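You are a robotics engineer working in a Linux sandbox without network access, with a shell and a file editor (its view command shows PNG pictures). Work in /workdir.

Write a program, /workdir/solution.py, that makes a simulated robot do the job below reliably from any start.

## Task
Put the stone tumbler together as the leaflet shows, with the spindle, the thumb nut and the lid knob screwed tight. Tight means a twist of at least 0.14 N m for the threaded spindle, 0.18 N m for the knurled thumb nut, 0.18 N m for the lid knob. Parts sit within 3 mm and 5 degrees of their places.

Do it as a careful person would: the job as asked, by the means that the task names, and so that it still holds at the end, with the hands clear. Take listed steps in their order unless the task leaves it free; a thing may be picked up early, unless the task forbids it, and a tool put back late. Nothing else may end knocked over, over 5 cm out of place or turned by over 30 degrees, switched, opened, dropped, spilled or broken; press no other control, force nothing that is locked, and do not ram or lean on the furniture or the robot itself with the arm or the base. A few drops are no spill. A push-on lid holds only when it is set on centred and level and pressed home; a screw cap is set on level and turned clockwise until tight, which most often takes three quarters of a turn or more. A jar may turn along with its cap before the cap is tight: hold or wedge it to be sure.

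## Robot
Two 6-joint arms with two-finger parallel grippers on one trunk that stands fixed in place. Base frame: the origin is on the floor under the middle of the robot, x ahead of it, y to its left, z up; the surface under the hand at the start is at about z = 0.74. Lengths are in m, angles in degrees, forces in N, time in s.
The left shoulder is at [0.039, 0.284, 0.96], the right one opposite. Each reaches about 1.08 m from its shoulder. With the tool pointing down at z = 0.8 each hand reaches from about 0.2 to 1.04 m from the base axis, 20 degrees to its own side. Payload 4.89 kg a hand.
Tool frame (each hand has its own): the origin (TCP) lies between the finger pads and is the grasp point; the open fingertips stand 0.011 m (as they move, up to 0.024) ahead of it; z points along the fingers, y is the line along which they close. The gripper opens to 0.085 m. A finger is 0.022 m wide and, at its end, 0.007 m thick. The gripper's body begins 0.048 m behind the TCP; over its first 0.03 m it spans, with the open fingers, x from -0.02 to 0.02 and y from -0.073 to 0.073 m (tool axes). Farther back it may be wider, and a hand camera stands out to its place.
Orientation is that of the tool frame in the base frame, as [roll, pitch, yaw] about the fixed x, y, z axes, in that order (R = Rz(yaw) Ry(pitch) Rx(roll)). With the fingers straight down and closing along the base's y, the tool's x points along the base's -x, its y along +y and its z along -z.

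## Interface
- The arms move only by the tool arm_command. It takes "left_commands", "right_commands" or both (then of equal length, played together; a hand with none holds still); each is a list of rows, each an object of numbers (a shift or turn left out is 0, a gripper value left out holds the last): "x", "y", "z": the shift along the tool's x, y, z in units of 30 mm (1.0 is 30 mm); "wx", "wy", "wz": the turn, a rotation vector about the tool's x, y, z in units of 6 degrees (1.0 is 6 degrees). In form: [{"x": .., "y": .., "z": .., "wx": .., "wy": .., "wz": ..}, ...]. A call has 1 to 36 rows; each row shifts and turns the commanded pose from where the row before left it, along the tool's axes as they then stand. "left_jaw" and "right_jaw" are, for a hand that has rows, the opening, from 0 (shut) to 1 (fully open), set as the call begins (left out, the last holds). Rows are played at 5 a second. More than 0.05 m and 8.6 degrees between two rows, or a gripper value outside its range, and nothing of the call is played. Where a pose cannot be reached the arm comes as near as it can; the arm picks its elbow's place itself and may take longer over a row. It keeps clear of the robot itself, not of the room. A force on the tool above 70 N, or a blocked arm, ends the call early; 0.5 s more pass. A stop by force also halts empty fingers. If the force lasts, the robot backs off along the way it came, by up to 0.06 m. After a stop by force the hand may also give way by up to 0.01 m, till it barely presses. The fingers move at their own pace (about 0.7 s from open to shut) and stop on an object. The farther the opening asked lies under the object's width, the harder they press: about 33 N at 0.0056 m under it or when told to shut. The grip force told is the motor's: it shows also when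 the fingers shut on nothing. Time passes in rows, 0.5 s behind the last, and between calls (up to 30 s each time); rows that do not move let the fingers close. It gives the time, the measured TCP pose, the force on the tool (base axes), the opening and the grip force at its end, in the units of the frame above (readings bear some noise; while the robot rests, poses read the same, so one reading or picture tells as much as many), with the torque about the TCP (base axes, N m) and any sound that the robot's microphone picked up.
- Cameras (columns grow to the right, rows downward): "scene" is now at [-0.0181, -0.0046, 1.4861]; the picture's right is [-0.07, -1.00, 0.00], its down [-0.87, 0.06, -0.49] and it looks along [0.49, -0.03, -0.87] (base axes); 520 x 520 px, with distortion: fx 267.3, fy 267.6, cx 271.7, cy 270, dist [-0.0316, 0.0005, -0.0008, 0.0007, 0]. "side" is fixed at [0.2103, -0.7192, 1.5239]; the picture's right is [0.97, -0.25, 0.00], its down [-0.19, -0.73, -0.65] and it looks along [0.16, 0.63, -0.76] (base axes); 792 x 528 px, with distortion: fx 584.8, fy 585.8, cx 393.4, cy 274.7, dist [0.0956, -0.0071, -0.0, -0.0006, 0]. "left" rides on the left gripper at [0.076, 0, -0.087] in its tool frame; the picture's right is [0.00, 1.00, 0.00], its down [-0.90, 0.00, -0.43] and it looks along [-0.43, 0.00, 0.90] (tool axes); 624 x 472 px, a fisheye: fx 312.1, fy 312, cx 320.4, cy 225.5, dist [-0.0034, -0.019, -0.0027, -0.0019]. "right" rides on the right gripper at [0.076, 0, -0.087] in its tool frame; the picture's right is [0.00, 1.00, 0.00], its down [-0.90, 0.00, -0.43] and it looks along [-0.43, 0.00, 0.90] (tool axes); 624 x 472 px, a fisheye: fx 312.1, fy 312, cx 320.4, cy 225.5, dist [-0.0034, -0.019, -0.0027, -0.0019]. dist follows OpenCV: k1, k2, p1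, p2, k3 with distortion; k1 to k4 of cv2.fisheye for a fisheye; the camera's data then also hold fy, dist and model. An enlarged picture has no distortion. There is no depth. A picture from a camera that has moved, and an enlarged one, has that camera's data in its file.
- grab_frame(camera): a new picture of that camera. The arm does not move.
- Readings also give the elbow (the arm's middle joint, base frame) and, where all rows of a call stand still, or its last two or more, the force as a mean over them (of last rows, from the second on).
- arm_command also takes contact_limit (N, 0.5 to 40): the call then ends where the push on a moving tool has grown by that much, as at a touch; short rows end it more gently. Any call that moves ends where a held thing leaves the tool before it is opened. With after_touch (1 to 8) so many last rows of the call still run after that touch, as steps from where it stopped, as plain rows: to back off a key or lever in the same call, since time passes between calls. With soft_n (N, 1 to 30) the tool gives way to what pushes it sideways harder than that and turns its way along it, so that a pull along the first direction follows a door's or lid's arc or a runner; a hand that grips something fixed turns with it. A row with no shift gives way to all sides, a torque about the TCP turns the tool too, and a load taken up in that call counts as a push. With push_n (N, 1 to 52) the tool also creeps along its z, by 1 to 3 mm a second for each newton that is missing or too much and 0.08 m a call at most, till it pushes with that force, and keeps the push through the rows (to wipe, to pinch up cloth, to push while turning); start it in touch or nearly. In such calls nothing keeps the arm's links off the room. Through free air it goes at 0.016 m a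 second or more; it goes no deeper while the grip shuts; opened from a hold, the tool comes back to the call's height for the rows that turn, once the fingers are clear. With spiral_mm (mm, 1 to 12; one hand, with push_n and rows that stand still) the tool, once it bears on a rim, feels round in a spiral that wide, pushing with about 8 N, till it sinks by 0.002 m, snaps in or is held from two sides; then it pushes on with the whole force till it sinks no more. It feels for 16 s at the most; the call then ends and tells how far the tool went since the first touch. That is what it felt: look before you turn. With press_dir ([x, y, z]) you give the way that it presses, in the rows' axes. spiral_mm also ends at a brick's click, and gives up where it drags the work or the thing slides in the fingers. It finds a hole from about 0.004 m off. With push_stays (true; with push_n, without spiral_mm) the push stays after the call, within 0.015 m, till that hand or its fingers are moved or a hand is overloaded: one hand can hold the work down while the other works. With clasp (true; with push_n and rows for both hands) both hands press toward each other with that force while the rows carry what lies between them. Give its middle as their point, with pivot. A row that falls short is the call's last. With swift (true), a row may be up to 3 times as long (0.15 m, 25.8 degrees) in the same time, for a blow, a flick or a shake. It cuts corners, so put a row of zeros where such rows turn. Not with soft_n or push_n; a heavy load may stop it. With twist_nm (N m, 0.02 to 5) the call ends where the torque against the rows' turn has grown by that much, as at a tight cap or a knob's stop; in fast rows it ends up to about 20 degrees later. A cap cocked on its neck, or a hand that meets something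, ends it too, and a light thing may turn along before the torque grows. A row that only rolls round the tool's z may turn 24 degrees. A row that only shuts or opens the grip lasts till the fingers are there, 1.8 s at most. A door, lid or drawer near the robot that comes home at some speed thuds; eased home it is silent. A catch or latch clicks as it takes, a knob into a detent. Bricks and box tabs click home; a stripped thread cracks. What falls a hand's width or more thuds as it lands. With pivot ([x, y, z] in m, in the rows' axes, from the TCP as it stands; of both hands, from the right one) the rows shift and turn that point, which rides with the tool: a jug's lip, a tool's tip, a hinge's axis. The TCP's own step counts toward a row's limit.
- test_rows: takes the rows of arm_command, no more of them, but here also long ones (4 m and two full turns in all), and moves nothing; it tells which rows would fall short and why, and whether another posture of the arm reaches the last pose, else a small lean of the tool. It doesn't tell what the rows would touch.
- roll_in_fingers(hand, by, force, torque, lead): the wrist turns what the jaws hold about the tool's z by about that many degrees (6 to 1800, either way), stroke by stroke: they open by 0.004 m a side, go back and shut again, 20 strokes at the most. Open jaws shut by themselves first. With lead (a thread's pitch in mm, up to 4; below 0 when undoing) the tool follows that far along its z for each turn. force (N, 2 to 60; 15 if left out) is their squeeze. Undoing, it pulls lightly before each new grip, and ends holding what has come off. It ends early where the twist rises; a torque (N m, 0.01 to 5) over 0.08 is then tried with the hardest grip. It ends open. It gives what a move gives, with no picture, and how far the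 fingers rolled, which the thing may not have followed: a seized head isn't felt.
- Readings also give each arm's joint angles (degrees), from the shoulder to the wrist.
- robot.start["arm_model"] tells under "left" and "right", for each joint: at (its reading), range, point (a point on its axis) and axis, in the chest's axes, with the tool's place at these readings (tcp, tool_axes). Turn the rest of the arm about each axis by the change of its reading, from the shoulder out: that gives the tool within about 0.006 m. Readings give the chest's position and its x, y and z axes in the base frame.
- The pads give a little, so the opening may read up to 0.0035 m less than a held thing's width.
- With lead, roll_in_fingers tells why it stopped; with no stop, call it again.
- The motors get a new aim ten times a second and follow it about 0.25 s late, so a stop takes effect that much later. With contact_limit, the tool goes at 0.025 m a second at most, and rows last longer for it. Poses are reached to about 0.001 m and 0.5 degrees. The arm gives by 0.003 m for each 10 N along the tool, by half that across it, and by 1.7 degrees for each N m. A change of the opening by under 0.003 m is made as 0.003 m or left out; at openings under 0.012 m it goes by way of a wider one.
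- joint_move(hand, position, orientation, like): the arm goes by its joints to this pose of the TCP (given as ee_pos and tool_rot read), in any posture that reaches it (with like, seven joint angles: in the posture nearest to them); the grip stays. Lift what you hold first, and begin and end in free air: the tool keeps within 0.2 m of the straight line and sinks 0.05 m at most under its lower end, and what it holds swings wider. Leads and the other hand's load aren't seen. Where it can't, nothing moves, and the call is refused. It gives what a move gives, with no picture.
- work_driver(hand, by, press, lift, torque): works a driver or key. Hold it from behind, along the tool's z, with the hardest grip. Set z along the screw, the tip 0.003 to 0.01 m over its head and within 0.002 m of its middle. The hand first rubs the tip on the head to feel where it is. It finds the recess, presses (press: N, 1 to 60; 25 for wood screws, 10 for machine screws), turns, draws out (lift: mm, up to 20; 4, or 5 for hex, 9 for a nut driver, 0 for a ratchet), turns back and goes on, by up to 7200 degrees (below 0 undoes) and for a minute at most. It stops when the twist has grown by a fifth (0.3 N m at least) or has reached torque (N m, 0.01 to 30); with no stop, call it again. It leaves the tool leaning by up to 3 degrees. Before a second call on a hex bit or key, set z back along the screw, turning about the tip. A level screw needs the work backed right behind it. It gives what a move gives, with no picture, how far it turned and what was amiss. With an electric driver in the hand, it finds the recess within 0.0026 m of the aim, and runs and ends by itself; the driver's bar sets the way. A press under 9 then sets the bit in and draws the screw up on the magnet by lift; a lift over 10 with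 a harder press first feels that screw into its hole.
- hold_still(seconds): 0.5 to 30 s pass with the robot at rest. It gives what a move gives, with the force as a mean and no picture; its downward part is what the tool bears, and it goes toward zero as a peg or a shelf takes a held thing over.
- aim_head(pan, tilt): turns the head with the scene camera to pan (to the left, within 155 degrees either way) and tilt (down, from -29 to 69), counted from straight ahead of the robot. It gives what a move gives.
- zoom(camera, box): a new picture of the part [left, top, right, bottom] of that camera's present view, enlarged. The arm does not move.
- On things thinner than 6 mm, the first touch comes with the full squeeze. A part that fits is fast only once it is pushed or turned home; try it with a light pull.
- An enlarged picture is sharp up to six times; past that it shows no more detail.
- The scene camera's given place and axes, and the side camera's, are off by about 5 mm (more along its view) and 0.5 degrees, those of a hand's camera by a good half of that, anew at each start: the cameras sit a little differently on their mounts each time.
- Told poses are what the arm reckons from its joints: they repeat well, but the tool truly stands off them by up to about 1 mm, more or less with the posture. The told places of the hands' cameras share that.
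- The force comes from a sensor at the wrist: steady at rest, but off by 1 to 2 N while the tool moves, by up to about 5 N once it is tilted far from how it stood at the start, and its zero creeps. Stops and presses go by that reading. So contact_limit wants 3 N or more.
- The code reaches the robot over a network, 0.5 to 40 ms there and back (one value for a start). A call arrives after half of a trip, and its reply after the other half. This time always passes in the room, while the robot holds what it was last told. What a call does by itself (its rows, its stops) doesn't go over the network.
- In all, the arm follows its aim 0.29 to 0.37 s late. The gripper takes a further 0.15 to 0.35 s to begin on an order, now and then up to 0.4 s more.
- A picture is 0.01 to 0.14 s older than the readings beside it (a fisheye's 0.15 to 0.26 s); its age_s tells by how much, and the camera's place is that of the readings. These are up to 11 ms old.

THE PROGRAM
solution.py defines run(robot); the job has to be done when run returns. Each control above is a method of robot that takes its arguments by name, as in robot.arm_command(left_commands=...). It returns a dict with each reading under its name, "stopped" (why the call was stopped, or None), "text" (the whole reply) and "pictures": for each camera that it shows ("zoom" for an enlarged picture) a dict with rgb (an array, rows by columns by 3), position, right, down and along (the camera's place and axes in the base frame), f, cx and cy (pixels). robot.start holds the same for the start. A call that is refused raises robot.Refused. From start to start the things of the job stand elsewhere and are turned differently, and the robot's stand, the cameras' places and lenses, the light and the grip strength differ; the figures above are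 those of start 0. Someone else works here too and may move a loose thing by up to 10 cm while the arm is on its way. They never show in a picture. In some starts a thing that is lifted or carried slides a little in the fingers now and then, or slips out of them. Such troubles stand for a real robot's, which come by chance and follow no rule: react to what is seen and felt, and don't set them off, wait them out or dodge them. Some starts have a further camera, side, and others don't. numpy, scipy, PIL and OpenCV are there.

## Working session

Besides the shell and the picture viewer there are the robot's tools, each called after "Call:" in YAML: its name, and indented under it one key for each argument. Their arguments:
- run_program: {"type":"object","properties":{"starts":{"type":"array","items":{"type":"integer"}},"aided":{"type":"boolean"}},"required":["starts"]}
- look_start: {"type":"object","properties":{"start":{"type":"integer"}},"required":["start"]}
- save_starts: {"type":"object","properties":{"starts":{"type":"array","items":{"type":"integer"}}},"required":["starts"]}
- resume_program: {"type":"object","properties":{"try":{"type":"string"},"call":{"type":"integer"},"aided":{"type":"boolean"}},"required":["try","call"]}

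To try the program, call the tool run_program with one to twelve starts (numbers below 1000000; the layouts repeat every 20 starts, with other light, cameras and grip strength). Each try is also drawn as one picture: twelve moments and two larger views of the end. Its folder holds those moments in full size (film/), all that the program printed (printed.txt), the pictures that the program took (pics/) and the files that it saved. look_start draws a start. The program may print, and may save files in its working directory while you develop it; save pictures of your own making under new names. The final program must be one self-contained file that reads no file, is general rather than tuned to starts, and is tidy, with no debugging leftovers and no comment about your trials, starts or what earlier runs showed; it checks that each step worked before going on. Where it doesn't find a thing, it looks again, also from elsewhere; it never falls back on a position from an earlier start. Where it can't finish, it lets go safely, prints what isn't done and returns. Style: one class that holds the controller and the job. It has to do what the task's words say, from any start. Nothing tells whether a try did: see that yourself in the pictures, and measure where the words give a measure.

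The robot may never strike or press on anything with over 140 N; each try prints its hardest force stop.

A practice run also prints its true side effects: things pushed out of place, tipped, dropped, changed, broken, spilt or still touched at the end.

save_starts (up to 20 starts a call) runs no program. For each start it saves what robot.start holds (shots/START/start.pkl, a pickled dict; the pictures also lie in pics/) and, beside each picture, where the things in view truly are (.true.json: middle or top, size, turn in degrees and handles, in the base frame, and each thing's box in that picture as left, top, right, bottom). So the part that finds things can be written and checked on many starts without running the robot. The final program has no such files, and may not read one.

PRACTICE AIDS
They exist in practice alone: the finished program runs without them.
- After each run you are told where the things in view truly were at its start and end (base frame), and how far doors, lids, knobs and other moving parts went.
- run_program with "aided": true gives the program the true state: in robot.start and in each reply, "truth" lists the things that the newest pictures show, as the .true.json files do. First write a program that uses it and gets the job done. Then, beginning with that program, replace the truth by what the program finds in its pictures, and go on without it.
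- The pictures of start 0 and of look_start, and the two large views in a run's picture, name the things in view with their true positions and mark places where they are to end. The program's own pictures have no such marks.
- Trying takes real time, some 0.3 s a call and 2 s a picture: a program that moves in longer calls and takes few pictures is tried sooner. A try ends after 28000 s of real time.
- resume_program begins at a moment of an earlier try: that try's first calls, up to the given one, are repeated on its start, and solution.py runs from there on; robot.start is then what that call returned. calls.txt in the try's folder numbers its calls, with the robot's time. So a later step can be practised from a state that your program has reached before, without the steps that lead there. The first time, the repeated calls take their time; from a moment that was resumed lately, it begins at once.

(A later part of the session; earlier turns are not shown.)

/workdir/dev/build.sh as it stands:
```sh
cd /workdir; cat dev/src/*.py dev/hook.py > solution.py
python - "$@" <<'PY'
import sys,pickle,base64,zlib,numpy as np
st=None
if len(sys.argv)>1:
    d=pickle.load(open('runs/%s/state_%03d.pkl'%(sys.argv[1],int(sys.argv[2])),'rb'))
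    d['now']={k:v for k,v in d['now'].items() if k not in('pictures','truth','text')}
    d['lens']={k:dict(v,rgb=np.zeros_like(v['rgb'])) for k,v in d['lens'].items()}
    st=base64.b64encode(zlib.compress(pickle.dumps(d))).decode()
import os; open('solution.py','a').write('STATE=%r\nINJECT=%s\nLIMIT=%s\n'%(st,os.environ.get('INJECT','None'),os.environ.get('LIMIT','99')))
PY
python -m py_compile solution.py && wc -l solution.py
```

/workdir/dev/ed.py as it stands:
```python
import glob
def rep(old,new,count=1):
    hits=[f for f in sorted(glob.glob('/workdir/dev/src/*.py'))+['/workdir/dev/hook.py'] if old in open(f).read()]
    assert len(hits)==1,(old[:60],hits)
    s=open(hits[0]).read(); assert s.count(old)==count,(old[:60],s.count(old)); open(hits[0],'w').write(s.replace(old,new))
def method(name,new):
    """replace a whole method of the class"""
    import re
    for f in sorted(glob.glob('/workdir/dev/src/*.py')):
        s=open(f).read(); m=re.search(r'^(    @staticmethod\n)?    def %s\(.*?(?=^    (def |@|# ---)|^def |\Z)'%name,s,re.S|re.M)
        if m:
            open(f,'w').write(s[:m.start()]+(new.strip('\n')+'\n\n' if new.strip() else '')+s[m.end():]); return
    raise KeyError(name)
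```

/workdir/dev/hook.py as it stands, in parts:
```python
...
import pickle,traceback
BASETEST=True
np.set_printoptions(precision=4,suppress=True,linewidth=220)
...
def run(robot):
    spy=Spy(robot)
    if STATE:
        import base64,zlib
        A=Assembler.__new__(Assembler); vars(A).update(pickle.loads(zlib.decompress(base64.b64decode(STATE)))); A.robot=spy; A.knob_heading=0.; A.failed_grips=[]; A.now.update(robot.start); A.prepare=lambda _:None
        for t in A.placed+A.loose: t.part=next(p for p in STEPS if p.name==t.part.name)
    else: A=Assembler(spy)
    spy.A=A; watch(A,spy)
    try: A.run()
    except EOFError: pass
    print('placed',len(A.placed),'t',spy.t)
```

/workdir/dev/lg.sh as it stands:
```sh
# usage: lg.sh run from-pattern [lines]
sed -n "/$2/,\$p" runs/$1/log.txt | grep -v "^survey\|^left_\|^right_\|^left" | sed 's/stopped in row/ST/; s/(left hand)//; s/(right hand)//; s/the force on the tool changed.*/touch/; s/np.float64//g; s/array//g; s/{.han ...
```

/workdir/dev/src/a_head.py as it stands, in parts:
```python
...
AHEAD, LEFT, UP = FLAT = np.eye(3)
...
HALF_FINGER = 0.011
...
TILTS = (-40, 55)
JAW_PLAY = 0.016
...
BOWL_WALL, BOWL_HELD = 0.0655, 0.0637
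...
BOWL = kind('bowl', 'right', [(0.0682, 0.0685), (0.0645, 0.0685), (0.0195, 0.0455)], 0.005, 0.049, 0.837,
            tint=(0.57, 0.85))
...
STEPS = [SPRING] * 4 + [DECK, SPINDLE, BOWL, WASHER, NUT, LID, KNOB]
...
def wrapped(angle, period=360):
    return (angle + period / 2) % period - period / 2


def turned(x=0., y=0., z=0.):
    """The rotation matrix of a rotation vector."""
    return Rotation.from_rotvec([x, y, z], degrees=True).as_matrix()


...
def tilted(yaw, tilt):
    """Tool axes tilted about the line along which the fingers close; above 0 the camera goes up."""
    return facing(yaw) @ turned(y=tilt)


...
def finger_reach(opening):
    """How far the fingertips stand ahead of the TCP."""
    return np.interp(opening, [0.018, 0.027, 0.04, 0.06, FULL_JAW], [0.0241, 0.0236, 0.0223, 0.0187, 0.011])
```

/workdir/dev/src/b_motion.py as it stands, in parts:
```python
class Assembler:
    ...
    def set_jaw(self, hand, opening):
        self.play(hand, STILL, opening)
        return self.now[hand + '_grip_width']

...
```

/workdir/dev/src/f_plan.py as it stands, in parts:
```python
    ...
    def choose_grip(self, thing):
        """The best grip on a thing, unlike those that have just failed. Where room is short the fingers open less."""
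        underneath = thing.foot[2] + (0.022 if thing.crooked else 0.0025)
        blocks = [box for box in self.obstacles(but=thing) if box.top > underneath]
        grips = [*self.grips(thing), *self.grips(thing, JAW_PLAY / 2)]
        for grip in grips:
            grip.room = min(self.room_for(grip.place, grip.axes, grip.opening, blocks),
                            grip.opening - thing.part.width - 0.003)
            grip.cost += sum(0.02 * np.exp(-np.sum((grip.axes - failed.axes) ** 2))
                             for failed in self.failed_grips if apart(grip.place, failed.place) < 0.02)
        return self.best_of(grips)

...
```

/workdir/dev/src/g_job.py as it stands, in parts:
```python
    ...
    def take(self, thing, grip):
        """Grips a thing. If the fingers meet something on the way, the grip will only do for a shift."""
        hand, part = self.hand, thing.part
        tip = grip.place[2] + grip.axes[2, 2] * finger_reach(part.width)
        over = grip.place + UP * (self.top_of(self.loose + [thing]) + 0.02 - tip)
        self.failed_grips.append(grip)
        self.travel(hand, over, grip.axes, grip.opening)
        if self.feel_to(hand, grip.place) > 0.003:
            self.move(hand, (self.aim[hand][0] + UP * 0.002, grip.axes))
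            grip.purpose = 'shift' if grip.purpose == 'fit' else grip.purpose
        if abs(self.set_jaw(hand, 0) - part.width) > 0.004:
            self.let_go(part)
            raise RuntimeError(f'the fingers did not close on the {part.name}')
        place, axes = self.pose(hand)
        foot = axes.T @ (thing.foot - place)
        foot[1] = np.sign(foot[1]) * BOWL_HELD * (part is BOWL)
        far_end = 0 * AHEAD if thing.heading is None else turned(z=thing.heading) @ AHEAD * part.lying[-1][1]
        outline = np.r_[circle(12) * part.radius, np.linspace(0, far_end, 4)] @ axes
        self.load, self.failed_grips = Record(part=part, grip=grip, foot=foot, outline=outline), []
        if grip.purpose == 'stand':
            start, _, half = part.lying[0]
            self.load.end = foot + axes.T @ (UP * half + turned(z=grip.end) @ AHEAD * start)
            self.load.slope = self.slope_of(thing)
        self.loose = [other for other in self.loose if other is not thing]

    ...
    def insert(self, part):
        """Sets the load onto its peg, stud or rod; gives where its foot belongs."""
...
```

Call:
run_program:
  starts: [80,81,82,74,78,75,68,84,85,86]
  aided: true

```text
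start 80: the program ran to its end; ended at 1110 s after 517 calls; force stops 0; side effects: none; picture: runs/030_start80/film.png
truly, at the start (base frame, m): tumbler base middle [0.392, -0.04, 0.775], turned -79.0 degrees; coil spring middle [0.418, 0.295, 0.765], turned -31.0 degrees; coil spring middle [0.288, 0.137, 0.765], turned 10.0 degrees; coil spring middle [0.355, 0.167, 0.765], turned 19.0 degrees; coil spring middle [0.395, 0.211, 0.765], turned 131.0 degrees; tumbler deck middle [0.49, 0.207, 0.771], turned -84.0 degrees; tumbler bowl middle [0.354, -0.249, 0.783], turned 92.0 degrees; thick washer middle [0.258, -0.408, 0.744], turned -31.0 degrees; tumbler lid middle [0.509, -0.323, 0.757], turned 92.0 degrees; threaded spindle middle [0.278, 0.223, 0.758], turned -141.0 degrees; knurled thumb nut middle [0.387, -0.37, 0.755], turned 92.0 degrees; lid knob middle [0.51, -0.202, 0.759], turned 70.0 degrees; bowl board middle [0.431, -0.286, 0.746], turned -88.0 degrees; tumbler leaflet middle [0.722, 0.017, 0.873], turned -89.0 degrees; deck board middle [0.42, 0.219, 0.746], turned -84.0 degrees
truly, at the end (base frame, m): tumbler base middle [0.392, -0.04, 0.775], turned -79.0 degrees; coil spring middle [0.436, -0.07, 0.816], turned -17.0 degrees; coil spring middle [0.347, -0.01, 0.816], turned 10.0 degrees; coil spring middle [0.361, -0.084, 0.816], turned 22.0 degrees; coil spring middle [0.422, 0.005, 0.816], turned 129.0 degrees; tumbler deck middle [0.392, -0.04, 0.844], turned -80.0 degrees; tumbler bowl middle [0.392, -0.039, 0.871], turned 92.0 degrees; thick washer middle [0.392, -0.04, 0.887], turned -31.0 degrees; tumbler lid middle [0.392, -0.041, 0.914], turned 92.0 degrees; threaded spindle middle [0.392, -0.04,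 0.894], turned -106.0 degrees; knurled thumb nut middle [0.392, -0.04, 0.898], turned 158.0 degrees; lid knob middle [0.392, -0.04, 0.932], turned 101.0 degrees; deck board middle [0.42, 0.219, 0.746], turned -84.0 degrees; bowl board middle [0.431, -0.286, 0.746], turned -88.0 degrees
Trouble: the spindle left the fingers.
Trouble: the lid left the fingers.
The tumbler is put together.
placed 11 t 1109.7

start 81: the program ran to its end; ended at 1261 s after 595 calls; force stops 0; side effects: none; picture: runs/030_start81/film.png
truly, at the start (base frame, m): tumbler base middle [0.402, 0.019, 0.775], turned -92.0 degrees; coil spring middle [0.288, 0.087, 0.749], turned -1.0 degrees; coil spring middle [0.319, 0.158, 0.765], turned -55.0 degrees; coil spring middle [0.318, 0.279, 0.765], turned 87.0 degrees; coil spring middle [0.347, 0.224, 0.765], turned 16.0 degrees; tumbler deck middle [0.493, 0.232, 0.771], turned -86.0 degrees; tumbler bowl middle [0.358, -0.176, 0.783], turned 88.0 degrees; thick washer middle [0.318, -0.296, 0.753], turned 88.0 degrees; tumbler lid middle [0.508, -0.261, 0.757], turned 88.0 degrees; threaded spindle middle [0.388, 0.252, 0.758], turned 167.0 degrees; knurled thumb nut middle [0.256, -0.355, 0.746], turned 97.0 degrees; lid knob middle [0.509, -0.131, 0.759], turned -163.0 degrees; deck board middle [0.424, 0.247, 0.746], turned -86.0 degrees; tumbler leaflet middle [0.719, 0.058, 0.873], turned -89.0 degrees; bowl board middle [0.433, -0.218, 0.746], turned -92.0 degrees
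truly, at the end (base frame, m): tumbler base middle [0.498, 0.016, 0.775], turned -93.0 degrees; coil spring middle [0.462, 0.057, 0.816], turned -26.0 degrees; coil spring middle [0.538, 0.052, 0.816], turned -70.0 degrees; coil spring middle [0.458, -0.019, 0.816], turned 83.0 degrees; coil spring middle [0.534, -0.024, 0.816], turned 19.0 degrees; tumbler deck middle [0.498, 0.016, 0.844], turned -94.0 degrees; tumbler bowl middle [0.499, 0.016, 0.871], turned 86.0 degrees; thick washer middle [0.498, 0.017, 0.887], turned 87.0 degrees; tumbler lid middle [0.498, 0.016, 0.914], turned 88.0 degrees; threaded spindle middle [0.498, 0.016, 0.894], turned -64.0 degrees; knurled thumb nut middle [0.498, 0.016, 0.898], turned 104.0 degrees; lid knob middle [0.498, 0.016, 0.932], turned 90.0 degrees; bowl board middle [0.433, -0.218, 0.746], turned -92.0 degrees; deck board middle [0.424, 0.247, 0.746], turned -86.0 degrees
Trouble: the place for the spring was not where it had been.
Trouble: the spindle left the fingers.
Trouble: the lid left the fingers.
The tumbler is put together.
placed 11 t 1260.6

start 82: the program ran to its end; ended at 1245 s after 582 calls; force stops 0; side effects: none; picture: runs/030_start82/film.png
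truly, at the start (base frame, m): tumbler base middle [0.53, -0.039, 0.775], turned 8.0 degrees; coil spring middle [0.513, 0.275, 0.765], turned -18.0 degrees; coil spring middle [0.309, 0.069, 0.756], turned 162.0 degrees; coil spring middle [0.296, 0.173, 0.749], turned 102.0 degrees; coil spring middle [0.431, 0.234, 0.765], turned -9.0 degrees; tumbler deck middle [0.552, 0.163, 0.771], turned -91.0 degrees; tumbler bowl middle [0.407, -0.247, 0.783], turned 91.0 degrees; thick washer middle [0.396, -0.351, 0.753], turned -5.0 degrees; tumbler lid middle [0.56, -0.325, 0.757], turned 91.0 degrees; threaded spindle middle [0.385, 0.288, 0.758], turned 56.0 degrees; knurled thumb nut middle [0.459, -0.365, 0.755], turned 163.0 degrees; lid knob middle [0.552, -0.198, 0.759], turned -30.0 degrees; deck board middle [0.485, 0.184, 0.746], turned -91.0 degrees; bowl board middle [0.483, -0.286, 0.746], turned -89.0 degrees; tumbler leaflet middle [0.763, -0.038, 0.873], turned -89.0 degrees
truly, at the end (base frame, m): tumbler base middle [0.53, -0.039, 0.775], turned 8.0 degrees; coil spring middle [0.562, 0.004, 0.816], turned -17.0 degrees; coil spring middle [0.573, -0.072, 0.816], turned 148.0 degrees; coil spring middle [0.497, -0.082, 0.816], turned 24.0 degrees; coil spring middle [0.487, -0.006, 0.816], turned -15.0 degrees; tumbler deck middle [0.53, -0.039, 0.844], turned -83.0 degrees; tumbler bowl middle [0.53, -0.039, 0.871], turned 91.0 degrees; thick washer middle [0.53, -0.04, 0.887], turned -7.0 degrees; tumbler lid middle [0.531, -0.039, 0.914], turned 90.0 degrees; threaded spindle middle [0.53, -0.039, 0.894], turned -25.0 degrees; knurled thumb nut middle [0.53, -0.039, 0.898], turned 149.0 degrees; lid knob middle [0.53, -0.039, 0.932], turned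 -127.0 degrees; bowl board middle [0.483, -0.286, 0.746], turned -89.0 degrees; deck board middle [0.485, 0.184, 0.746], turned -91.0 degrees
Trouble: the spring left the fingers.
Trouble: the spindle left the fingers.
Trouble: the bowl left the fingers.
Trouble: the lid left the fingers.
The tumbler is put together.
placed 11 t 1245.3

start 74: the program ran to its end; ended at 1167 s after 537 calls; force stops 0; side effects: none; picture: runs/030_start74/film.png
truly, at the start (base frame, m): tumbler base middle [0.443, 0.073, 0.775], turned -93.0 degrees; coil spring middle [0.4, 0.384, 0.765], turned 34.0 degrees; coil spring middle [0.234, 0.297, 0.749], turned -87.0 degrees; coil spring middle [0.379, 0.332, 0.765], turned -34.0 degrees; coil spring middle [0.452, 0.414, 0.765], turned -130.0 degrees; tumbler deck middle [0.493, 0.295, 0.771], turned -88.0 degrees; tumbler bowl middle [0.352, -0.147, 0.783], turned 89.0 degrees; thick washer middle [0.296, -0.25, 0.753], turned 123.0 degrees; tumbler lid middle [0.502, -0.231, 0.757], turned 89.0 degrees; threaded spindle middle [0.391, 0.443, 0.754], turned 134.0 degrees; knurled thumb nut middle [0.377, -0.27, 0.755], turned 89.0 degrees; lid knob middle [0.495, -0.108, 0.759], turned 59.0 degrees; deck board middle [0.424, 0.313, 0.746], turned -88.0 degrees; tumbler leaflet middle [0.726, 0.045, 0.873], turned -95.0 degrees; bowl board middle [0.427, -0.189, 0.746], turned -91.0 degrees
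truly, at the end (base frame, m): tumbler base middle [0.443, 0.073, 0.775], turned -93.0 degrees; coil spring middle [0.408, 0.114, 0.816], turned 109.0 degrees; coil spring middle [0.478, 0.033, 0.816], turned 9.0 degrees; coil spring middle [0.402, 0.038, 0.816], turned -28.0 degrees; coil spring middle [0.483, 0.109, 0.816], turned -131.0 degrees; tumbler deck middle [0.443, 0.073, 0.844], turned -95.0 degrees; tumbler bowl middle [0.443, 0.074, 0.871], turned 84.0 degrees; thick washer middle [0.444, 0.073, 0.887], turned 122.0 degrees; tumbler lid middle [0.443, 0.074, 0.914], turned 91.0 degrees; threaded spindle middle [0.443, 0.073, 0.894], turned -77.0 degrees; knurled thumb nut middle [0.443, 0.073, 0.898], turned 22.0 degrees; lid knob middle [0.443, 0.073, 0.932], turned 84.0 degrees; bowl board middle [0.427, -0.189, 0.746], turned -91.0 degrees; deck board middle [0.424, 0.313, 0.746], turned -88.0 degrees
Trouble: the spindle left the fingers.
Trouble: the lid left the fingers.
The tumbler is put together.
placed 11 t 1167.2

start 78: the program ran to its end; ended at 1088 s after 523 calls; force stops 0; side effects: none; picture: runs/030_start78/film.png
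truly, at the start (base frame, m): tumbler base middle [0.447, 0.011, 0.775], turned -93.0 degrees; coil spring middle [0.357, 0.335, 0.756], turned -2.0 degrees; coil spring middle [0.425, 0.159, 0.765], turned 89.0 degrees; coil spring middle [0.579, 0.312, 0.765], turned -125.0 degrees; coil spring middle [0.463, 0.215, 0.765], turned -84.0 degrees; tumbler deck middle [0.621, 0.203, 0.771], turned 173.0 degrees; tumbler bowl middle [0.449, -0.18, 0.783], turned 90.0 degrees; thick washer middle [0.38, -0.363, 0.744], turned -14.0 degrees; tumbler lid middle [0.601, -0.26, 0.757], turned 90.0 degrees; threaded spindle middle [0.52, 0.164, 0.759], turned -63.0 degrees; knurled thumb nut middle [0.465, -0.31, 0.755], turned -22.0 degrees; lid knob middle [0.625, -0.138, 0.759], turned 90.0 degrees; bowl board middle [0.525, -0.22, 0.746], turned -90.0 degrees; tumbler leaflet middle [0.824, 0.042, 0.873], turned -87.0 degrees; deck board middle [0.525, 0.24, 0.746], turned -90.0 degrees
truly, at the end (base frame, m): tumbler base middle [0.447, 0.011, 0.775], turned -93.0 degrees; coil spring middle [0.482, -0.029, 0.816], turned -5.0 degrees; coil spring middle [0.412, 0.052, 0.816], turned 88.0 degrees; coil spring middle [0.407, -0.024, 0.816], turned -119.0 degrees; coil spring middle [0.488, 0.047, 0.816], turned -76.0 degrees; tumbler deck middle [0.447, 0.011, 0.844], turned 175.0 degrees; tumbler bowl middle [0.447, 0.012, 0.871], turned 88.0 degrees; thick washer middle [0.447, 0.012, 0.887], turned 65.0 degrees; tumbler lid middle [0.447, 0.012, 0.914], turned 89.0 degrees; threaded spindle middle [0.447, 0.011, 0.894], turned 135.0 degrees; knurled thumb nut middle [0.447, 0.011, 0.898], turned 31.0 degrees; lid knob middle [0.447, 0.011, 0.932], turned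 115.0 degrees; bowl board middle [0.525, -0.22, 0.746], turned -90.0 degrees; deck board middle [0.525, 0.24, 0.746], turned -90.0 degrees
Trouble: the spring left the fingers.
Trouble: the spindle left the fingers.
Trouble: the lid left the fingers.
The tumbler is put together.
placed 11 t 1088.0

start 75: the program ran to its end; ended at 1263 s after 576 calls; force stops 0; side effects: none; picture: runs/030_start75/film.png
truly, at the start (base frame, m): tumbler base middle [0.495, -0.038, 0.775], turned -95.0 degrees; coil spring middle [0.426, 0.31, 0.765], turned -137.0 degrees; coil spring middle [0.494, 0.17, 0.765], turned 145.0 degrees; coil spring middle [0.424, 0.124, 0.765], turned 97.0 degrees; coil spring middle [0.455, 0.17, 0.765], turned -81.0 degrees; tumbler deck middle [0.616, 0.182, 0.771], turned -170.0 degrees; tumbler bowl middle [0.456, -0.232, 0.783], turned 88.0 degrees; thick washer middle [0.416, -0.353, 0.753], turned 88.0 degrees; tumbler lid middle [0.605, -0.318, 0.757], turned 88.0 degrees; threaded spindle middle [0.472, 0.243, 0.758], turned 122.0 degrees; knurled thumb nut middle [0.48, -0.335, 0.755], turned -74.0 degrees; lid knob middle [0.633, -0.197, 0.759], turned 88.0 degrees; deck board middle [0.522, 0.204, 0.746], turned -94.0 degrees; bowl board middle [0.531, -0.275, 0.746], turned -92.0 degrees; tumbler leaflet middle [0.818, 0.0, 0.873], turned -94.0 degrees
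truly, at the end (base frame, m): tumbler base middle [0.495, -0.038, 0.775], turned -95.0 degrees; coil spring middle [0.536, -0.004, 0.816], turned -139.0 degrees; coil spring middle [0.46, 0.003, 0.816], turned 155.0 degrees; coil spring middle [0.529, -0.08, 0.816], turned -130.0 degrees; coil spring middle [0.453, -0.073, 0.816], turned -75.0 degrees; tumbler deck middle [0.495, -0.038, 0.844], turned 174.0 degrees; tumbler bowl middle [0.494, -0.037, 0.871], turned 84.0 degrees; thick washer middle [0.494, -0.038, 0.887], turned 86.0 degrees; tumbler lid middle [0.495, -0.038, 0.914], turned 84.0 degrees; threaded spindle middle [0.495, -0.038, 0.894], turned 97.0 degrees; knurled thumb nut middle [0.495, -0.038, 0.898], turned -76.0 degrees; lid knob middle [0.495, -0.038, 0.932], turned 119.0 degrees; deck board middle [0.522, 0.205, 0.746], turned -94.0 degrees; bowl board middle [0.531, -0.275, 0.746], turned -92.0 degrees
Trouble: the spring left the fingers.
Trouble: the spring left the fingers.
Trouble: the spindle left the fingers.
Trouble: the bowl left the fingers.
Trouble: the lid left the fingers.
The tumbler is put together.
placed 11 t 1263.1

start 68: the program ran to its end; ended at 1171 s after 543 calls; force stops 0; side effects: none; picture: runs/030_start68/film.png
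truly, at the start (base frame, m): tumbler base middle [0.586, -0.074, 0.775], turned -95.0 degrees; coil spring middle [0.478, 0.168, 0.765], turned -119.0 degrees; coil spring middle [0.5, 0.119, 0.765], turned 4.0 degrees; coil spring middle [0.397, 0.183, 0.765], turned 125.0 degrees; coil spring middle [0.356, 0.132, 0.756], turned -107.0 degrees; tumbler deck middle [0.601, 0.246, 0.771], turned 102.0 degrees; tumbler bowl middle [0.444, -0.28, 0.783], turned 88.0 degrees; thick washer middle [0.403, -0.401, 0.753], turned 88.0 degrees; tumbler lid middle [0.593, -0.366, 0.757], turned 88.0 degrees; threaded spindle middle [0.457, 0.257, 0.758], turned 65.0 degrees; knurled thumb nut middle [0.467, -0.403, 0.755], turned 88.0 degrees; lid knob middle [0.59, -0.256, 0.759], turned 151.0 degrees; bowl board middle [0.518, -0.323, 0.746], turned -92.0 degrees; tumbler leaflet middle [0.823, -0.006, 0.873], turned -87.0 degrees; deck board middle [0.52, 0.171, 0.746], turned -90.0 degrees
truly, at the end (base frame, m): tumbler base middle [0.586, -0.074, 0.775], turned -95.0 degrees; coil spring middle [0.552, -0.032, 0.816], turned -118.0 degrees; coil spring middle [0.628, -0.04, 0.816], turned 3.0 degrees; coil spring middle [0.62, -0.115, 0.816], turned 122.0 degrees; coil spring middle [0.544, -0.108, 0.816], turned -120.0 degrees; tumbler deck middle [0.586, -0.074, 0.844], turned 83.0 degrees; tumbler bowl middle [0.586, -0.073, 0.871], turned 86.0 degrees; thick washer middle [0.586, -0.074, 0.887], turned 137.0 degrees; tumbler lid middle [0.587, -0.073, 0.914], turned 98.0 degrees; threaded spindle middle [0.586, -0.074, 0.894], turned 5.0 degrees; knurled thumb nut middle [0.586, -0.074, 0.898], turned 34.0 degrees; lid knob middle [0.586, -0.074, 0.932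], turned 116.0 degrees; bowl board middle [0.518, -0.323, 0.746], turned -92.0 degrees; deck board middle [0.521, 0.171, 0.746], turned -90.0 degrees
Trouble: the spindle left the fingers.
Trouble: the bowl left the fingers.
Trouble: the lid left the fingers.
The tumbler is put together.
placed 11 t 1170.8

start 84: the program ran to its end; ended at 1127 s after 516 calls; force stops 0; side effects: none; picture: runs/030_start84/film.png
truly, at the start (base frame, m): tumbler base middle [0.612, 0.011, 0.775], turned -85.0 degrees; coil spring middle [0.524, 0.335, 0.765], turned 170.0 degrees; coil spring middle [0.489, 0.165, 0.765], turned 21.0 degrees; coil spring middle [0.445, 0.368, 0.756], turned -132.0 degrees; coil spring middle [0.461, 0.29, 0.765], turned -95.0 degrees; tumbler deck middle [0.628, 0.219, 0.771], turned -93.0 degrees; tumbler bowl middle [0.449, -0.18, 0.783], turned 90.0 degrees; thick washer middle [0.49, -0.319, 0.753], turned 89.0 degrees; tumbler lid middle [0.601, -0.26, 0.757], turned 90.0 degrees; threaded spindle middle [0.371, 0.288, 0.754], turned -130.0 degrees; knurled thumb nut middle [0.409, -0.364, 0.746], turned 2.0 degrees; lid knob middle [0.658, -0.159, 0.759], turned 6.0 degrees; deck board middle [0.536, 0.238, 0.746], turned -90.0 degrees; bowl board middle [0.525, -0.22, 0.746], turned -90.0 degrees; tumbler leaflet middle [0.826, 0.003, 0.873], turned -89.0 degrees
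truly, at the end (base frame, m): tumbler base middle [0.612, 0.011, 0.775], turned -85.0 degrees; coil spring middle [0.571, 0.046, 0.816], turned 167.0 degrees; coil spring middle [0.647, 0.052, 0.816], turned 26.0 degrees; coil spring middle [0.576, -0.03, 0.816], turned -126.0 degrees; coil spring middle [0.652, -0.024, 0.816], turned -91.0 degrees; tumbler deck middle [0.612, 0.011, 0.844], turned -86.0 degrees; tumbler bowl middle [0.611, 0.012, 0.871], turned -143.0 degrees; thick washer middle [0.611, 0.011, 0.887], turned 177.0 degrees; tumbler lid middle [0.611, 0.011, 0.914], turned 106.0 degrees; threaded spindle middle [0.612, 0.011, 0.894], turned -133.0 degrees; knurled thumb nut middle [0.612, 0.011, 0.898], turned 81.0 degrees; lid knob middle [0.612, 0.011, 0.932], turned -26.0 degrees; bowl board middle [0.525, -0.22, 0.746], turned -90.0 degrees; deck board middle [0.536, 0.238, 0.746], turned -90.0 degrees
Trouble: the spindle left the fingers.
Trouble: the bowl left the fingers.
Trouble: the fingers did not close on the lid.
Trouble: the lid left the fingers.
The tumbler is put together.
placed 11 t 1127.1

start 85: the program ran to its end; ended at 1168 s after 543 calls; force stops 0; side effects: none; picture: runs/030_start85/film.png
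truly, at the start (base frame, m): tumbler base middle [0.42, -0.082, 0.775], turned 84.0 degrees; coil spring middle [0.341, 0.21, 0.765], turned -135.0 degrees; coil spring middle [0.393, 0.105, 0.765], turned 164.0 degrees; coil spring middle [0.258, 0.087, 0.756], turned -143.0 degrees; coil spring middle [0.376, 0.046, 0.765], turned 58.0 degrees; tumbler deck middle [0.491, 0.117, 0.771], turned -89.0 degrees; tumbler bowl middle [0.347, -0.281, 0.783], turned 88.0 degrees; thick washer middle [0.317, -0.425, 0.753], turned 31.0 degrees; tumbler lid middle [0.495, -0.368, 0.757], turned 88.0 degrees; threaded spindle middle [0.471, 0.222, 0.758], turned 85.0 degrees; knurled thumb nut middle [0.369, -0.405, 0.755], turned 88.0 degrees; lid knob middle [0.524, -0.247, 0.759], turned 88.0 degrees; tumbler leaflet middle [0.722, -0.121, 0.873], turned -95.0 degrees; bowl board middle [0.421, -0.325, 0.746], turned -92.0 degrees; deck board middle [0.423, 0.137, 0.746], turned -89.0 degrees
truly, at the end (base frame, m): tumbler base middle [0.42, -0.082, 0.775], turned 84.0 degrees; coil spring middle [0.386, -0.039, 0.816], turned -135.0 degrees; coil spring middle [0.378, -0.115, 0.816], turned 157.0 degrees; coil spring middle [0.453, -0.124, 0.816], turned -141.0 degrees; coil spring middle [0.462, -0.048, 0.816], turned 107.0 degrees; tumbler deck middle [0.42, -0.082, 0.844], turned -97.0 degrees; tumbler bowl middle [0.421, -0.082, 0.871], turned 87.0 degrees; thick washer middle [0.42, -0.082, 0.887], turned 22.0 degrees; tumbler lid middle [0.421, -0.082, 0.914], turned 86.0 degrees; threaded spindle middle [0.42, -0.082, 0.894], turned -114.0 degrees; knurled thumb nut middle [0.42, -0.082, 0.898], turned 118.0 degrees; lid knob middle [0.42, -0.082, 0.932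], turned -14.0 degrees; bowl board middle [0.421, -0.325, 0.746], turned -92.0 degrees; deck board middle [0.423, 0.137, 0.746], turned -89.0 degrees
Trouble: the spindle left the fingers.
Trouble: the fingers did not close on the washer.
Trouble: the lid left the fingers.
The tumbler is put together.
placed 11 t 1168.3

start 86: the program ran to its end; ended at 688 s after 383 calls; force stops 0; side effects: none; picture: runs/030_start86/film.png
truly, at the start (base frame, m): tumbler base middle [0.492, 0.02, 0.775], turned -95.0 degrees; coil spring middle [0.433, 0.367, 0.756], turned 157.0 degrees; coil spring middle [0.257, 0.185, 0.756], turned 130.0 degrees; coil spring middle [0.391, 0.23, 0.765], turned -91.0 degrees; coil spring middle [0.317, 0.305, 0.765], turned -43.0 degrees; tumbler deck middle [0.493, 0.22, 0.771], turned -90.0 degrees; tumbler bowl middle [0.334, -0.18, 0.783], turned 92.0 degrees; thick washer middle [0.301, -0.289, 0.753], turned 71.0 degrees; tumbler lid middle [0.488, -0.256, 0.757], turned 92.0 degrees; threaded spindle middle [0.375, 0.301, 0.758], turned 75.0 degrees; knurled thumb nut middle [0.436, -0.127, 0.755], turned -50.0 degrees; lid knob middle [0.487, -0.13, 0.759], turned 2.0 degrees; tumbler leaflet middle [0.709, 0.023, 0.873], turned -94.0 degrees; bowl board middle [0.411, -0.218, 0.746], turned -88.0 degrees; deck board middle [0.425, 0.24, 0.746], turned -90.0 degrees
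truly, at the end (base frame, m): tumbler base middle [0.492, 0.02, 0.775], turned -95.0 degrees; coil spring middle [0.534, 0.054, 0.816], turned 157.0 degrees; coil spring middle [0.45, -0.015, 0.816], turned 113.0 degrees; coil spring middle [0.458, 0.06, 0.816], turned -51.0 degrees; coil spring middle [0.407, 0.2, 0.758], turned 0.0 degrees; tumbler deck middle [0.493, 0.22, 0.771], turned -90.0 degrees; tumbler bowl middle [0.334, -0.18, 0.783], turned 92.0 degrees; thick washer middle [0.301, -0.289, 0.753], turned 71.0 degrees; tumbler lid middle [0.488, -0.256, 0.757], turned 92.0 degrees; threaded spindle middle [0.375, 0.301, 0.758], turned 75.0 degrees; knurled thumb nut middle [0.436, -0.127, 0.755], turned -50.0 degrees; lid knob middle [0.487, -0.13, 0.759], turned 2.0 degrees; bowl board middle [0.411, -0.218, 0.746], turned -88.0 degrees; deck board middle [0.425, 0.24, 0.746], turned -90.0 degrees
Trouble: the spring left the fingers.
Trouble: the spring left the fingers.
Trouble: no spring was found that can be gripped.
Trouble: no spring was found that can be gripped.
Trouble: no spring was found that can be gripped.
Trouble: no spring was found that can be gripped.
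Trouble: no spring was found that can be gripped.
Trouble: no spring was found that can be gripped.
Trouble: no spring was found that can be gripped.
Trouble: no spring was found that can be gripped.
Not done: spring, deck, spindle, bowl, washer, thumb nut, lid, lid knob.
placed 3 t 687.5
```

```bash
cd /workdir; grep -h -B1 BASETEST runs/030*/log.txt | grep -v "^--" | paste - - | awk '{k=$4; a[k]=a[k]" | "$2" "$5$6$7} END{for(k in a)print k,a[k]}' | cut -c1-330; grep -h -A2 "^crooked" runs/030*/log.txt | grep -v "^--" | sed 's/np.float64//g; s/array//g; s/  */ /g' | cut -c1-140 | head -18;  echo; grep "TROUBLE\|^grip\|^no grip\|^release\|INJECT\|^inspect\|^survey\|^stand\|^lying" runs/030_start86/log.txt | sed 's/np.float64//g; s/array//g; s/  */ /g' | cut -c1-150 | sed -n '/INJECT/,$p' | head -40
```

```text
5  | 0.72 [-1.-0.2]0.0 | 0.72 [-1.10.2]0.0 | 0.7 [-0.3-1.6]0.0 | 0.8 [-1.4-0.9]0.0 | 0.68 [-0.9-0.5]0.0 | 0.76 [-0.6-1.3]0.0 | 0.74 [-1.6-1.] | 0.69 [0.2-0.2] | 0.75 [-0.3-0.7]0.0
7  | 0.96 [-1.0.9]0.0 | 0.97 [1.80.9]0.0 | 0.96 [1.11.6]0.0 | 0.97 [1.51.4]0.0 | 0.96 [-0.31.4]0.0 | 0.94 [3.10.1]0.0 | 0.96 [-0.20.8]0.0 | 0.95 [-1.52.] | 0.96 [0.81.1]0.0
10  | 0.88 [0.20.1]0.0 | 0.94 [0.3-0. | 0.89 [-0.60.] | 0.89 [-0.30.3]0.0 | 0.84 [-0.6-0.9]0.0 | 0.89 [0.9-1. | 0.92 [-0.20.5]0.0 | 0.87 [-1.1-0.4]0.0 | 0.92 [-0.6-0.4]0.0

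INJECT spring row 8 of 17
TROUBLE the spring left the fingers
survey []
survey [('deck', [0.492, 0.221]), ('spindle', [0.405, 0.288]), ('spring', [0.407, 0.194]), ('spring', [0.393, 0.229]), ('spring', [0.256, 0.183])]
standing 0.25
lying 0.58
inspect spring (([0.4088, 0.1995, 0.749 ]), (91.2)) truth ([0.407, 0.2, 0.758], 90)
no grip
standing 0.97
inspect spring (([0.3913, 0.23 , 0.749 ]), None) truth ([0.391, 0.23, 0.765], 0)
grip fit yaw -40 tilt 0 room 0.0062
survey [('deck', [0.492, 0.221]), ('spindle', [0.403, 0.288]), ('spring', [0.406, 0.195]), ('spring', [0.256, 0.184])]
standing 0.24
lying 0.6
inspect spring (([0.4088, 0.1995, 0.749 ]), (88.8)) truth ([0.407, 0.2, 0.758], 90)
no grip
standing 0.94
inspect spring (([0.258, 0.185, 0.74 ]), None) truth ([0.257, 0.185, 0.756], 0)
grip fit yaw 0 tilt 0 room 0.0032
INJECT spring row 8 of 20
TROUBLE the spring left the fingers
survey []
survey [('deck', [0.492, 0.22]), ('spindle', [0.403, 0.288]), ('spring', [0.406, 0.195]), ('spring', [0.308, 0.142])]
standing 0.22
lying 0.6
inspect spring (([0.4088, 0.2 , 0.749 ]), (88.8)) truth ([0.407, 0.2, 0.758], 90)
no grip
standing 0.97
inspect spring (([0.3087, 0.1454, 0.749 ]), None) truth ([0.308, 0.146, 0.765], 0)
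grip fit yaw 0 tilt 0 room 0.0122
survey [('deck', [0.492, 0.22]), ('spindle', [0.403, 0.288]), ('spring', [0.406, 0.195])]
standing 0.22
lying 0.61
inspect spring (([0.4088, 0.1995, 0.749 ]), (88.8)) truth ([0.407, 0.2, 0.758], 90)
no grip
survey [('deck', [0.493, 0.221]), ('spindle', [0.404, 0.287]), ('spring', [0.408, 0.193])]
standing 0.24
lying 0.6
inspect spring (([0.4088, 0.2 , 0.749 ]), (88.8)) truth ([0.407, 0.2, 0.758], 90)
no grip
```

```bash
cd /workdir; python - <<'E'
import sys; sys.path.insert(0,'dev')
from ed import *
method('grips','''
    @staticmethod
    def grips(thing, play=JAW_PLAY):
        """The ways to take hold of a thing, each with its cost and what is done with the thing next."""
        part, lying = thing.part, thing.heading is not None
        if lying:
            ends = [thing.heading + turn for turn in part.ends]
            ways = [(end, end + 180 * (tilt < 0), tilt, 'stand') for end in ends for tilt in TILTS]
            ways += [(thing.heading, thing.heading + turn, tilt, 'shift')
                     for turn in range(0, 360, 90 if part is SPRING else 180) for tilt in (0, -15, 15, -28, 28)]
        else:
            ways = [(None, yaw, tilt, 'shift' if tilt or thing.crooked else 'fit')
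                    for yaw in range(-120, 121, 10) for tilt in (0, -12, 12, -20, 20, -28, 28)]
        for (end, yaw, tilt, purpose), wall in product(ways, (-1, 1) if part is BOWL else (0,)):
            axes, slant = tilted(yaw, tilt), np.radians(tilt)
            by_its_ends = lying and abs(wrapped(yaw - end, 180)) > 45
            width = part.height if by_its_ends else part.width
            tip = thing.foot + UP * HALF_FINGER * abs(np.sin(slant))
            if lying:
                along = 0. if by_its_ends else part.lying[0][0] + HALF_FINGER * np.cos(slant) + 0.0025
                tip += UP * 0.002 + turned(z=end) @ AHEAD * along
            else:
                tip += UP * part.tip + axes[:, 1] * wall * BOWL_WALL
                tip -= turned(z=yaw) @ AHEAD * np.clip(0.0003 * tilt, -0.006, 0.006)
            cost = 2e-5 * abs(wrapped(yaw)) + (0.008 + 1e-4 * abs(tilt)) * (purpose == 'shift') + 0.003 * by_its_ends
            yield Record(place=tip - axes[:, 2] * finger_reach(width), axes=axes, yaw=yaw, tilt=tilt,
                         width=width, opening=width + play, end=end, purpose=purpose, cost=cost)
''')
rep("grip.opening - thing.part.width - 0.003","grip.opening - grip.width - 0.003")
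rep("""        tip = grip.place[2] + grip.axes[2, 2] * finger_reach(part.width)""","""        tip = grip.place[2] + grip.axes[2, 2] * finger_reach(grip.width)""")
rep("if abs(self.set_jaw(hand, 0) - part.width) > 0.004:","if abs(self.set_jaw(hand, 0) - grip.width) > 0.004:")
rep("t.part=next(p for p in STEPS if p.name==t.part.name)","t.part=next(p for p in STEPS if p.name==t.part.name); t.crooked=False")
rep("BASETEST=True","BASETEST=False")
E
grep "=== install" runs/030_start86/log.txt | sed -n 5,8p; for r in 029_start74 029_start78; do grep -A4 "INJECT lid row" runs/$r/log.txt | grep "==="; done;  grep -A1 "TROUBLE the spindle left" runs/029_start75/log.txt runs/029_start82/log.txt | grep ===
```

```text
=== install spring call 120 t 210.3
=== install spring call 150 t 257.2
=== install spring call 175 t 299.2
=== install spring call 207 t 358.8
=== install lid call 480 t 1057.7
=== install lid call 489 t 1005.0
runs/029_start75/log.txt-=== install spindle call 207 t 361.1
runs/029_start82/log.txt-=== install spindle call 243 t 420.3
```

```bash
cd /workdir; LIMIT=4 sh dev/build.sh 030_start86 175
```

```text
1207 solution.py
```

Call:
resume_program:
  try: "030_start86"
  call: 175
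  aided: true

```text
start 86: the program ran to its end; ended at 402 s after 50 calls; force stops 0; side effects: none; picture: runs/031_start86/film.png
truly, at the start (base frame, m): tumbler base middle [0.492, 0.02, 0.775], turned -95.0 degrees; coil spring middle [0.433, 0.367, 0.756], turned 157.0 degrees; coil spring middle [0.257, 0.185, 0.756], turned 130.0 degrees; coil spring middle [0.391, 0.23, 0.765], turned -91.0 degrees; coil spring middle [0.317, 0.305, 0.765], turned -43.0 degrees; tumbler deck middle [0.493, 0.22, 0.771], turned -90.0 degrees; tumbler bowl middle [0.334, -0.18, 0.783], turned 92.0 degrees; thick washer middle [0.301, -0.289, 0.753], turned 71.0 degrees; tumbler lid middle [0.488, -0.256, 0.757], turned 92.0 degrees; threaded spindle middle [0.375, 0.301, 0.758], turned 75.0 degrees; knurled thumb nut middle [0.436, -0.127, 0.755], turned -50.0 degrees; lid knob middle [0.487, -0.13, 0.759], turned 2.0 degrees; tumbler leaflet middle [0.709, 0.023, 0.873], turned -94.0 degrees; bowl board middle [0.411, -0.218, 0.746], turned -88.0 degrees; deck board middle [0.425, 0.24, 0.746], turned -90.0 degrees
truly, at the end (base frame, m): tumbler base middle [0.492, 0.02, 0.775], turned -95.0 degrees; coil spring middle [0.534, 0.054, 0.816], turned 157.0 degrees; coil spring middle [0.45, -0.015, 0.816], turned 113.0 degrees; coil spring middle [0.458, 0.06, 0.816], turned -51.0 degrees; coil spring middle [0.527, -0.022, 0.816], turned -99.0 degrees; tumbler deck middle [0.493, 0.22, 0.771], turned -90.0 degrees; tumbler bowl middle [0.334, -0.18, 0.783], turned 92.0 degrees; thick washer middle [0.301, -0.289, 0.753], turned 71.0 degrees; tumbler lid middle [0.488, -0.256, 0.757], turned 92.0 degrees; threaded spindle middle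 [0.375, 0.301, 0.758], turned 75.0 degrees; knurled thumb nut middle [0.436, -0.127, 0.755], turned -50.0 degrees; lid knob middle [0.487, -0.13, 0.759], turned 2.0 degrees; tumbler leaflet middle [0.709, 0.023, 0.873], turned -94.0 degrees; bowl board middle [0.411, -0.218, 0.746], turned -88.0 degrees; deck board middle [0.425, 0.24, 0.746], turned -90.0 degrees
placed 4 t 402.0
```

```bash
cd /workdir; sh dev/lg.sh 031_start86 "=== install" 40 150; LIMIT=10 sh dev/build.sh 029_start74 480
```

```text
=== install spring call 0 t 0
#1 t301 r n6 [ 0.4796 -0.3599 1.1002] [-0. -0. 0.] F [-0.5, -0.5, -0.1] Mz 0.02 w 0.0852 
#3 t304 l n9 [0.3957 0.2393 1.1112] [-0. 0. 0.] F [-0.1, 0.9, 1.5] Mz -0.02 w 0.0852 
#6 t309 l n12 [0.4817 0.1934 0.882 ] [ 0. -0. 0.] F [-0.2, 0.7, 0.6] Mz -0.01 w 0.0852 
standing 0.23
lying 0.61
inspect spring (([0.4088, 0.2 , 0.749 ]), (88.8)) truth ([0.407, 0.2, 0.758], 90)
grip shift yaw 359 tilt 0 room 0.0048
#9 t312 l n6 [0.4085 0.1995 0.8674] [-1. -0. 0.] F [0.6, 0.4, 0.6] Mz -0.01 w 0.0485 
#10 t318 l n30 [0.4086 0.1994 0.774 ] [-1. -0. 0.] F [0.3, 0.2, 0.6] Mz -0.02 w 0.0485 {'cl': 5} 
#11 t320 l n2 [0.4086 0.1993 0.7741] [-1. -0. 0.] F [0.0, 0.7, 1.1] Mz -0.01 w 0.032 
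release [0.3646 0.21 0.7741] [ 0. 0. -0.] room 0.0174
#13 t323 l n7 [0.3644 0.2101 0.7996] [-0. 0. -0.] F [-0.7, 0.6, 0.3] Mz -0.02 w 0.032 
#14 t326 l n16 [0.3648 0.2101 0.7742] [-0. 0. -0.] F [0.2, 0.3, 1.4] Mz -0.01 w 0.032 {'cl': 4} ST 10 : touch
#15 t327 l n2 [0.3647 0.2101 0.7743] [-0. 0. -0.] F [0.2, 0.0, 0.8] Mz -0.01 w 0.0343 
#16 t329 l n6 [0.3645 0.2101 0.8071] [-0. 0. -0.] F [-0.8, 0.9, -0.2] Mz -0.03 w 0.0343 
#18 t333 l n14 [0.3958 0.24 1.1112] [ 0. -0. 0.] F [-1.0, 1.4, -0.2] Mz -0.01 w 0.0848 
#21 t338 l n11 [0.4389 0.2037 0.8813] [ 0. -0. 0.] F [-0.3, -0.2, 0.6] Mz -0.02 w 0.0848 
standing 0.28
lying 0.6
inspect spring (([0.3643, 0.21 , 0.749 ]), (87.6)) truth ([0.363, 0.21, 0.758], 90)
grip stand yaw 448 tilt -40 room 0.0130
#24 t344 l n24 [0.3638 0.1998 0.8713] [87. 39. -2.] F [0.0, 0.9, -0.2] Mz -0.02 w 0.0348 
#25 t351 l n31 [0.3648 0.1998 0.7761] [87. 39. -2.] F [-0.5, 0.1, 0.3] Mz -0.08 w 0.0348 {'cl': 5} 
#26 t352 l n2 [0.3647 0.2 0.776 ] [87. 40. -2.] F [-0.1, 0.1, 0.5] Mz -0.04 w 0.0177 
release [0.35 0.2012 0.775 ] [-30. 25. 43.] room 0.0173
#28 t360 l n33 [0.3497 0.2018 0.8 ] [-30. 25. 43.] F [0.3, 0.3, -1.0] Mz 0.12 w 0.0177 
#29 t362 l n16 [0.3503 0.2017 0.7751] [-30. 25. 43.] F [0.5, 0.7, 0.8] Mz 0.16 w 0.0177 {'cl': 4} ST 10 : touch
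#30 t364 l n2 [0.3503 0.2017 0.7751] [-30. 25. 43.] F [0.2, 1.4, -0.3] Mz 0.23 w 0.0348 
#31 t366 l n6 [0.3499 0.2016 0.8085] [-30. 25. 43.] F [0.9, 0.9, -0.9] Mz 0.2 w 0.0348 
#33 t370 l n18 [0.3952 0.2396 1.1112] [-0. 0. 0.] F [0.1, 0.7, -0.6] Mz -0.03 w 0.0848 
#36 t375 l n11 [0.4096 0.2082 0.8814] [0. 0. 0.] F [-0.5, 0.7, 0.4] Mz -0.02 w 0.0848 
standing 0.96
inspect spring (([0.3348, 0.2111, 0.749 ]), None) truth ([0.334, 0.211, 0.765], 180)
grip fit yaw 0 tilt 0 room 0.0130
#39 t378 l n6 [0.3349 0.2111 0.8677] [-0. 0. -0.] F [0.1, 0.5, 1.1] Mz -0.02 w 0.0352 
#40 t384 l n27 [0.3354 0.2111 0.7872] [-0. 0. -0.] F [-0.6, 0.6, 0.7] Mz 0.0 w 0.0352 {'cl': 5} 
#41 t386 l n2 [0.3354 0.2111 0.7873] [-0. 0. -0.] F [-0.3, 0.9, 0.5] Mz 0.0 w 0.0189 
#42 t390 l n20 [ 0.6026 -0.0214 0.8933] [-0. -0. -0.] F [-1.2, 0.9, 0.4] Mz -0.01 w 0.0189 
sight spring [ 0.5271 -0.0214 0.8 ] 0.8
1207 solution.py
```

Call:
resume_program:
  try: "029_start74"
  call: 480
  aided: true

```text
start 74: the program ran to its end; ended at 1116 s after 36 calls; force stops 0; side effects: none; picture: runs/032_start74/film.png
truly, at the start (base frame, m): tumbler base middle [0.443, 0.073, 0.775], turned -93.0 degrees; coil spring middle [0.4, 0.384, 0.765], turned 34.0 degrees; coil spring middle [0.234, 0.297, 0.749], turned -87.0 degrees; coil spring middle [0.379, 0.332, 0.765], turned -34.0 degrees; coil spring middle [0.452, 0.414, 0.765], turned -130.0 degrees; tumbler deck middle [0.493, 0.295, 0.771], turned -88.0 degrees; tumbler bowl middle [0.352, -0.147, 0.783], turned 89.0 degrees; thick washer middle [0.296, -0.25, 0.753], turned 123.0 degrees; tumbler lid middle [0.502, -0.231, 0.757], turned 89.0 degrees; threaded spindle middle [0.391, 0.443, 0.754], turned 134.0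 degrees; knurled thumb nut middle [0.377, -0.27, 0.755], turned 89.0 degrees; lid knob middle [0.495, -0.108, 0.759], turned 59.0 degrees; deck board middle [0.424, 0.313, 0.746], turned -88.0 degrees; tumbler leaflet middle [0.726, 0.045, 0.873], turned -95.0 degrees; bowl board middle [0.427, -0.189, 0.746], turned -91.0 degrees
truly, at the end (base frame, m): tumbler base middle [0.443, 0.073, 0.775], turned -93.0 degrees; coil spring middle [0.407, 0.113, 0.816], turned 109.0 degrees; coil spring middle [0.402, 0.037, 0.816], turned 8.0 degrees; coil spring middle [0.478, 0.033, 0.816], turned -29.0 degrees; coil spring middle [0.483, 0.108, 0.816], turned -131.0 degrees; tumbler deck middle [0.443, 0.073, 0.844], turned -94.0 degrees; tumbler bowl middle [0.442, 0.073, 0.871], turned 84.0 degrees; thick washer middle [0.443, 0.072, 0.887], turned 110.0 degrees; tumbler lid middle [0.442, 0.073, 0.914], turned 84.0 degrees; threaded spindle middle [0.443, 0.073, 0.894], turned -107.0 degrees; knurled thumb nut middle [0.443, 0.073, 0.898], turned 87.0 degrees; lid knob middle [0.494, -0.106, 0.759], turned 60.0 degrees; tumbler leaflet middle [0.726, 0.045, 0.873], turned -95.0 degrees; deck board middle [0.424, 0.313, 0.746], turned -88.0 degrees; bowl board middle [0.427, -0.189, 0.746], turned -91.0 degrees
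placed 10 t 1115.6
```

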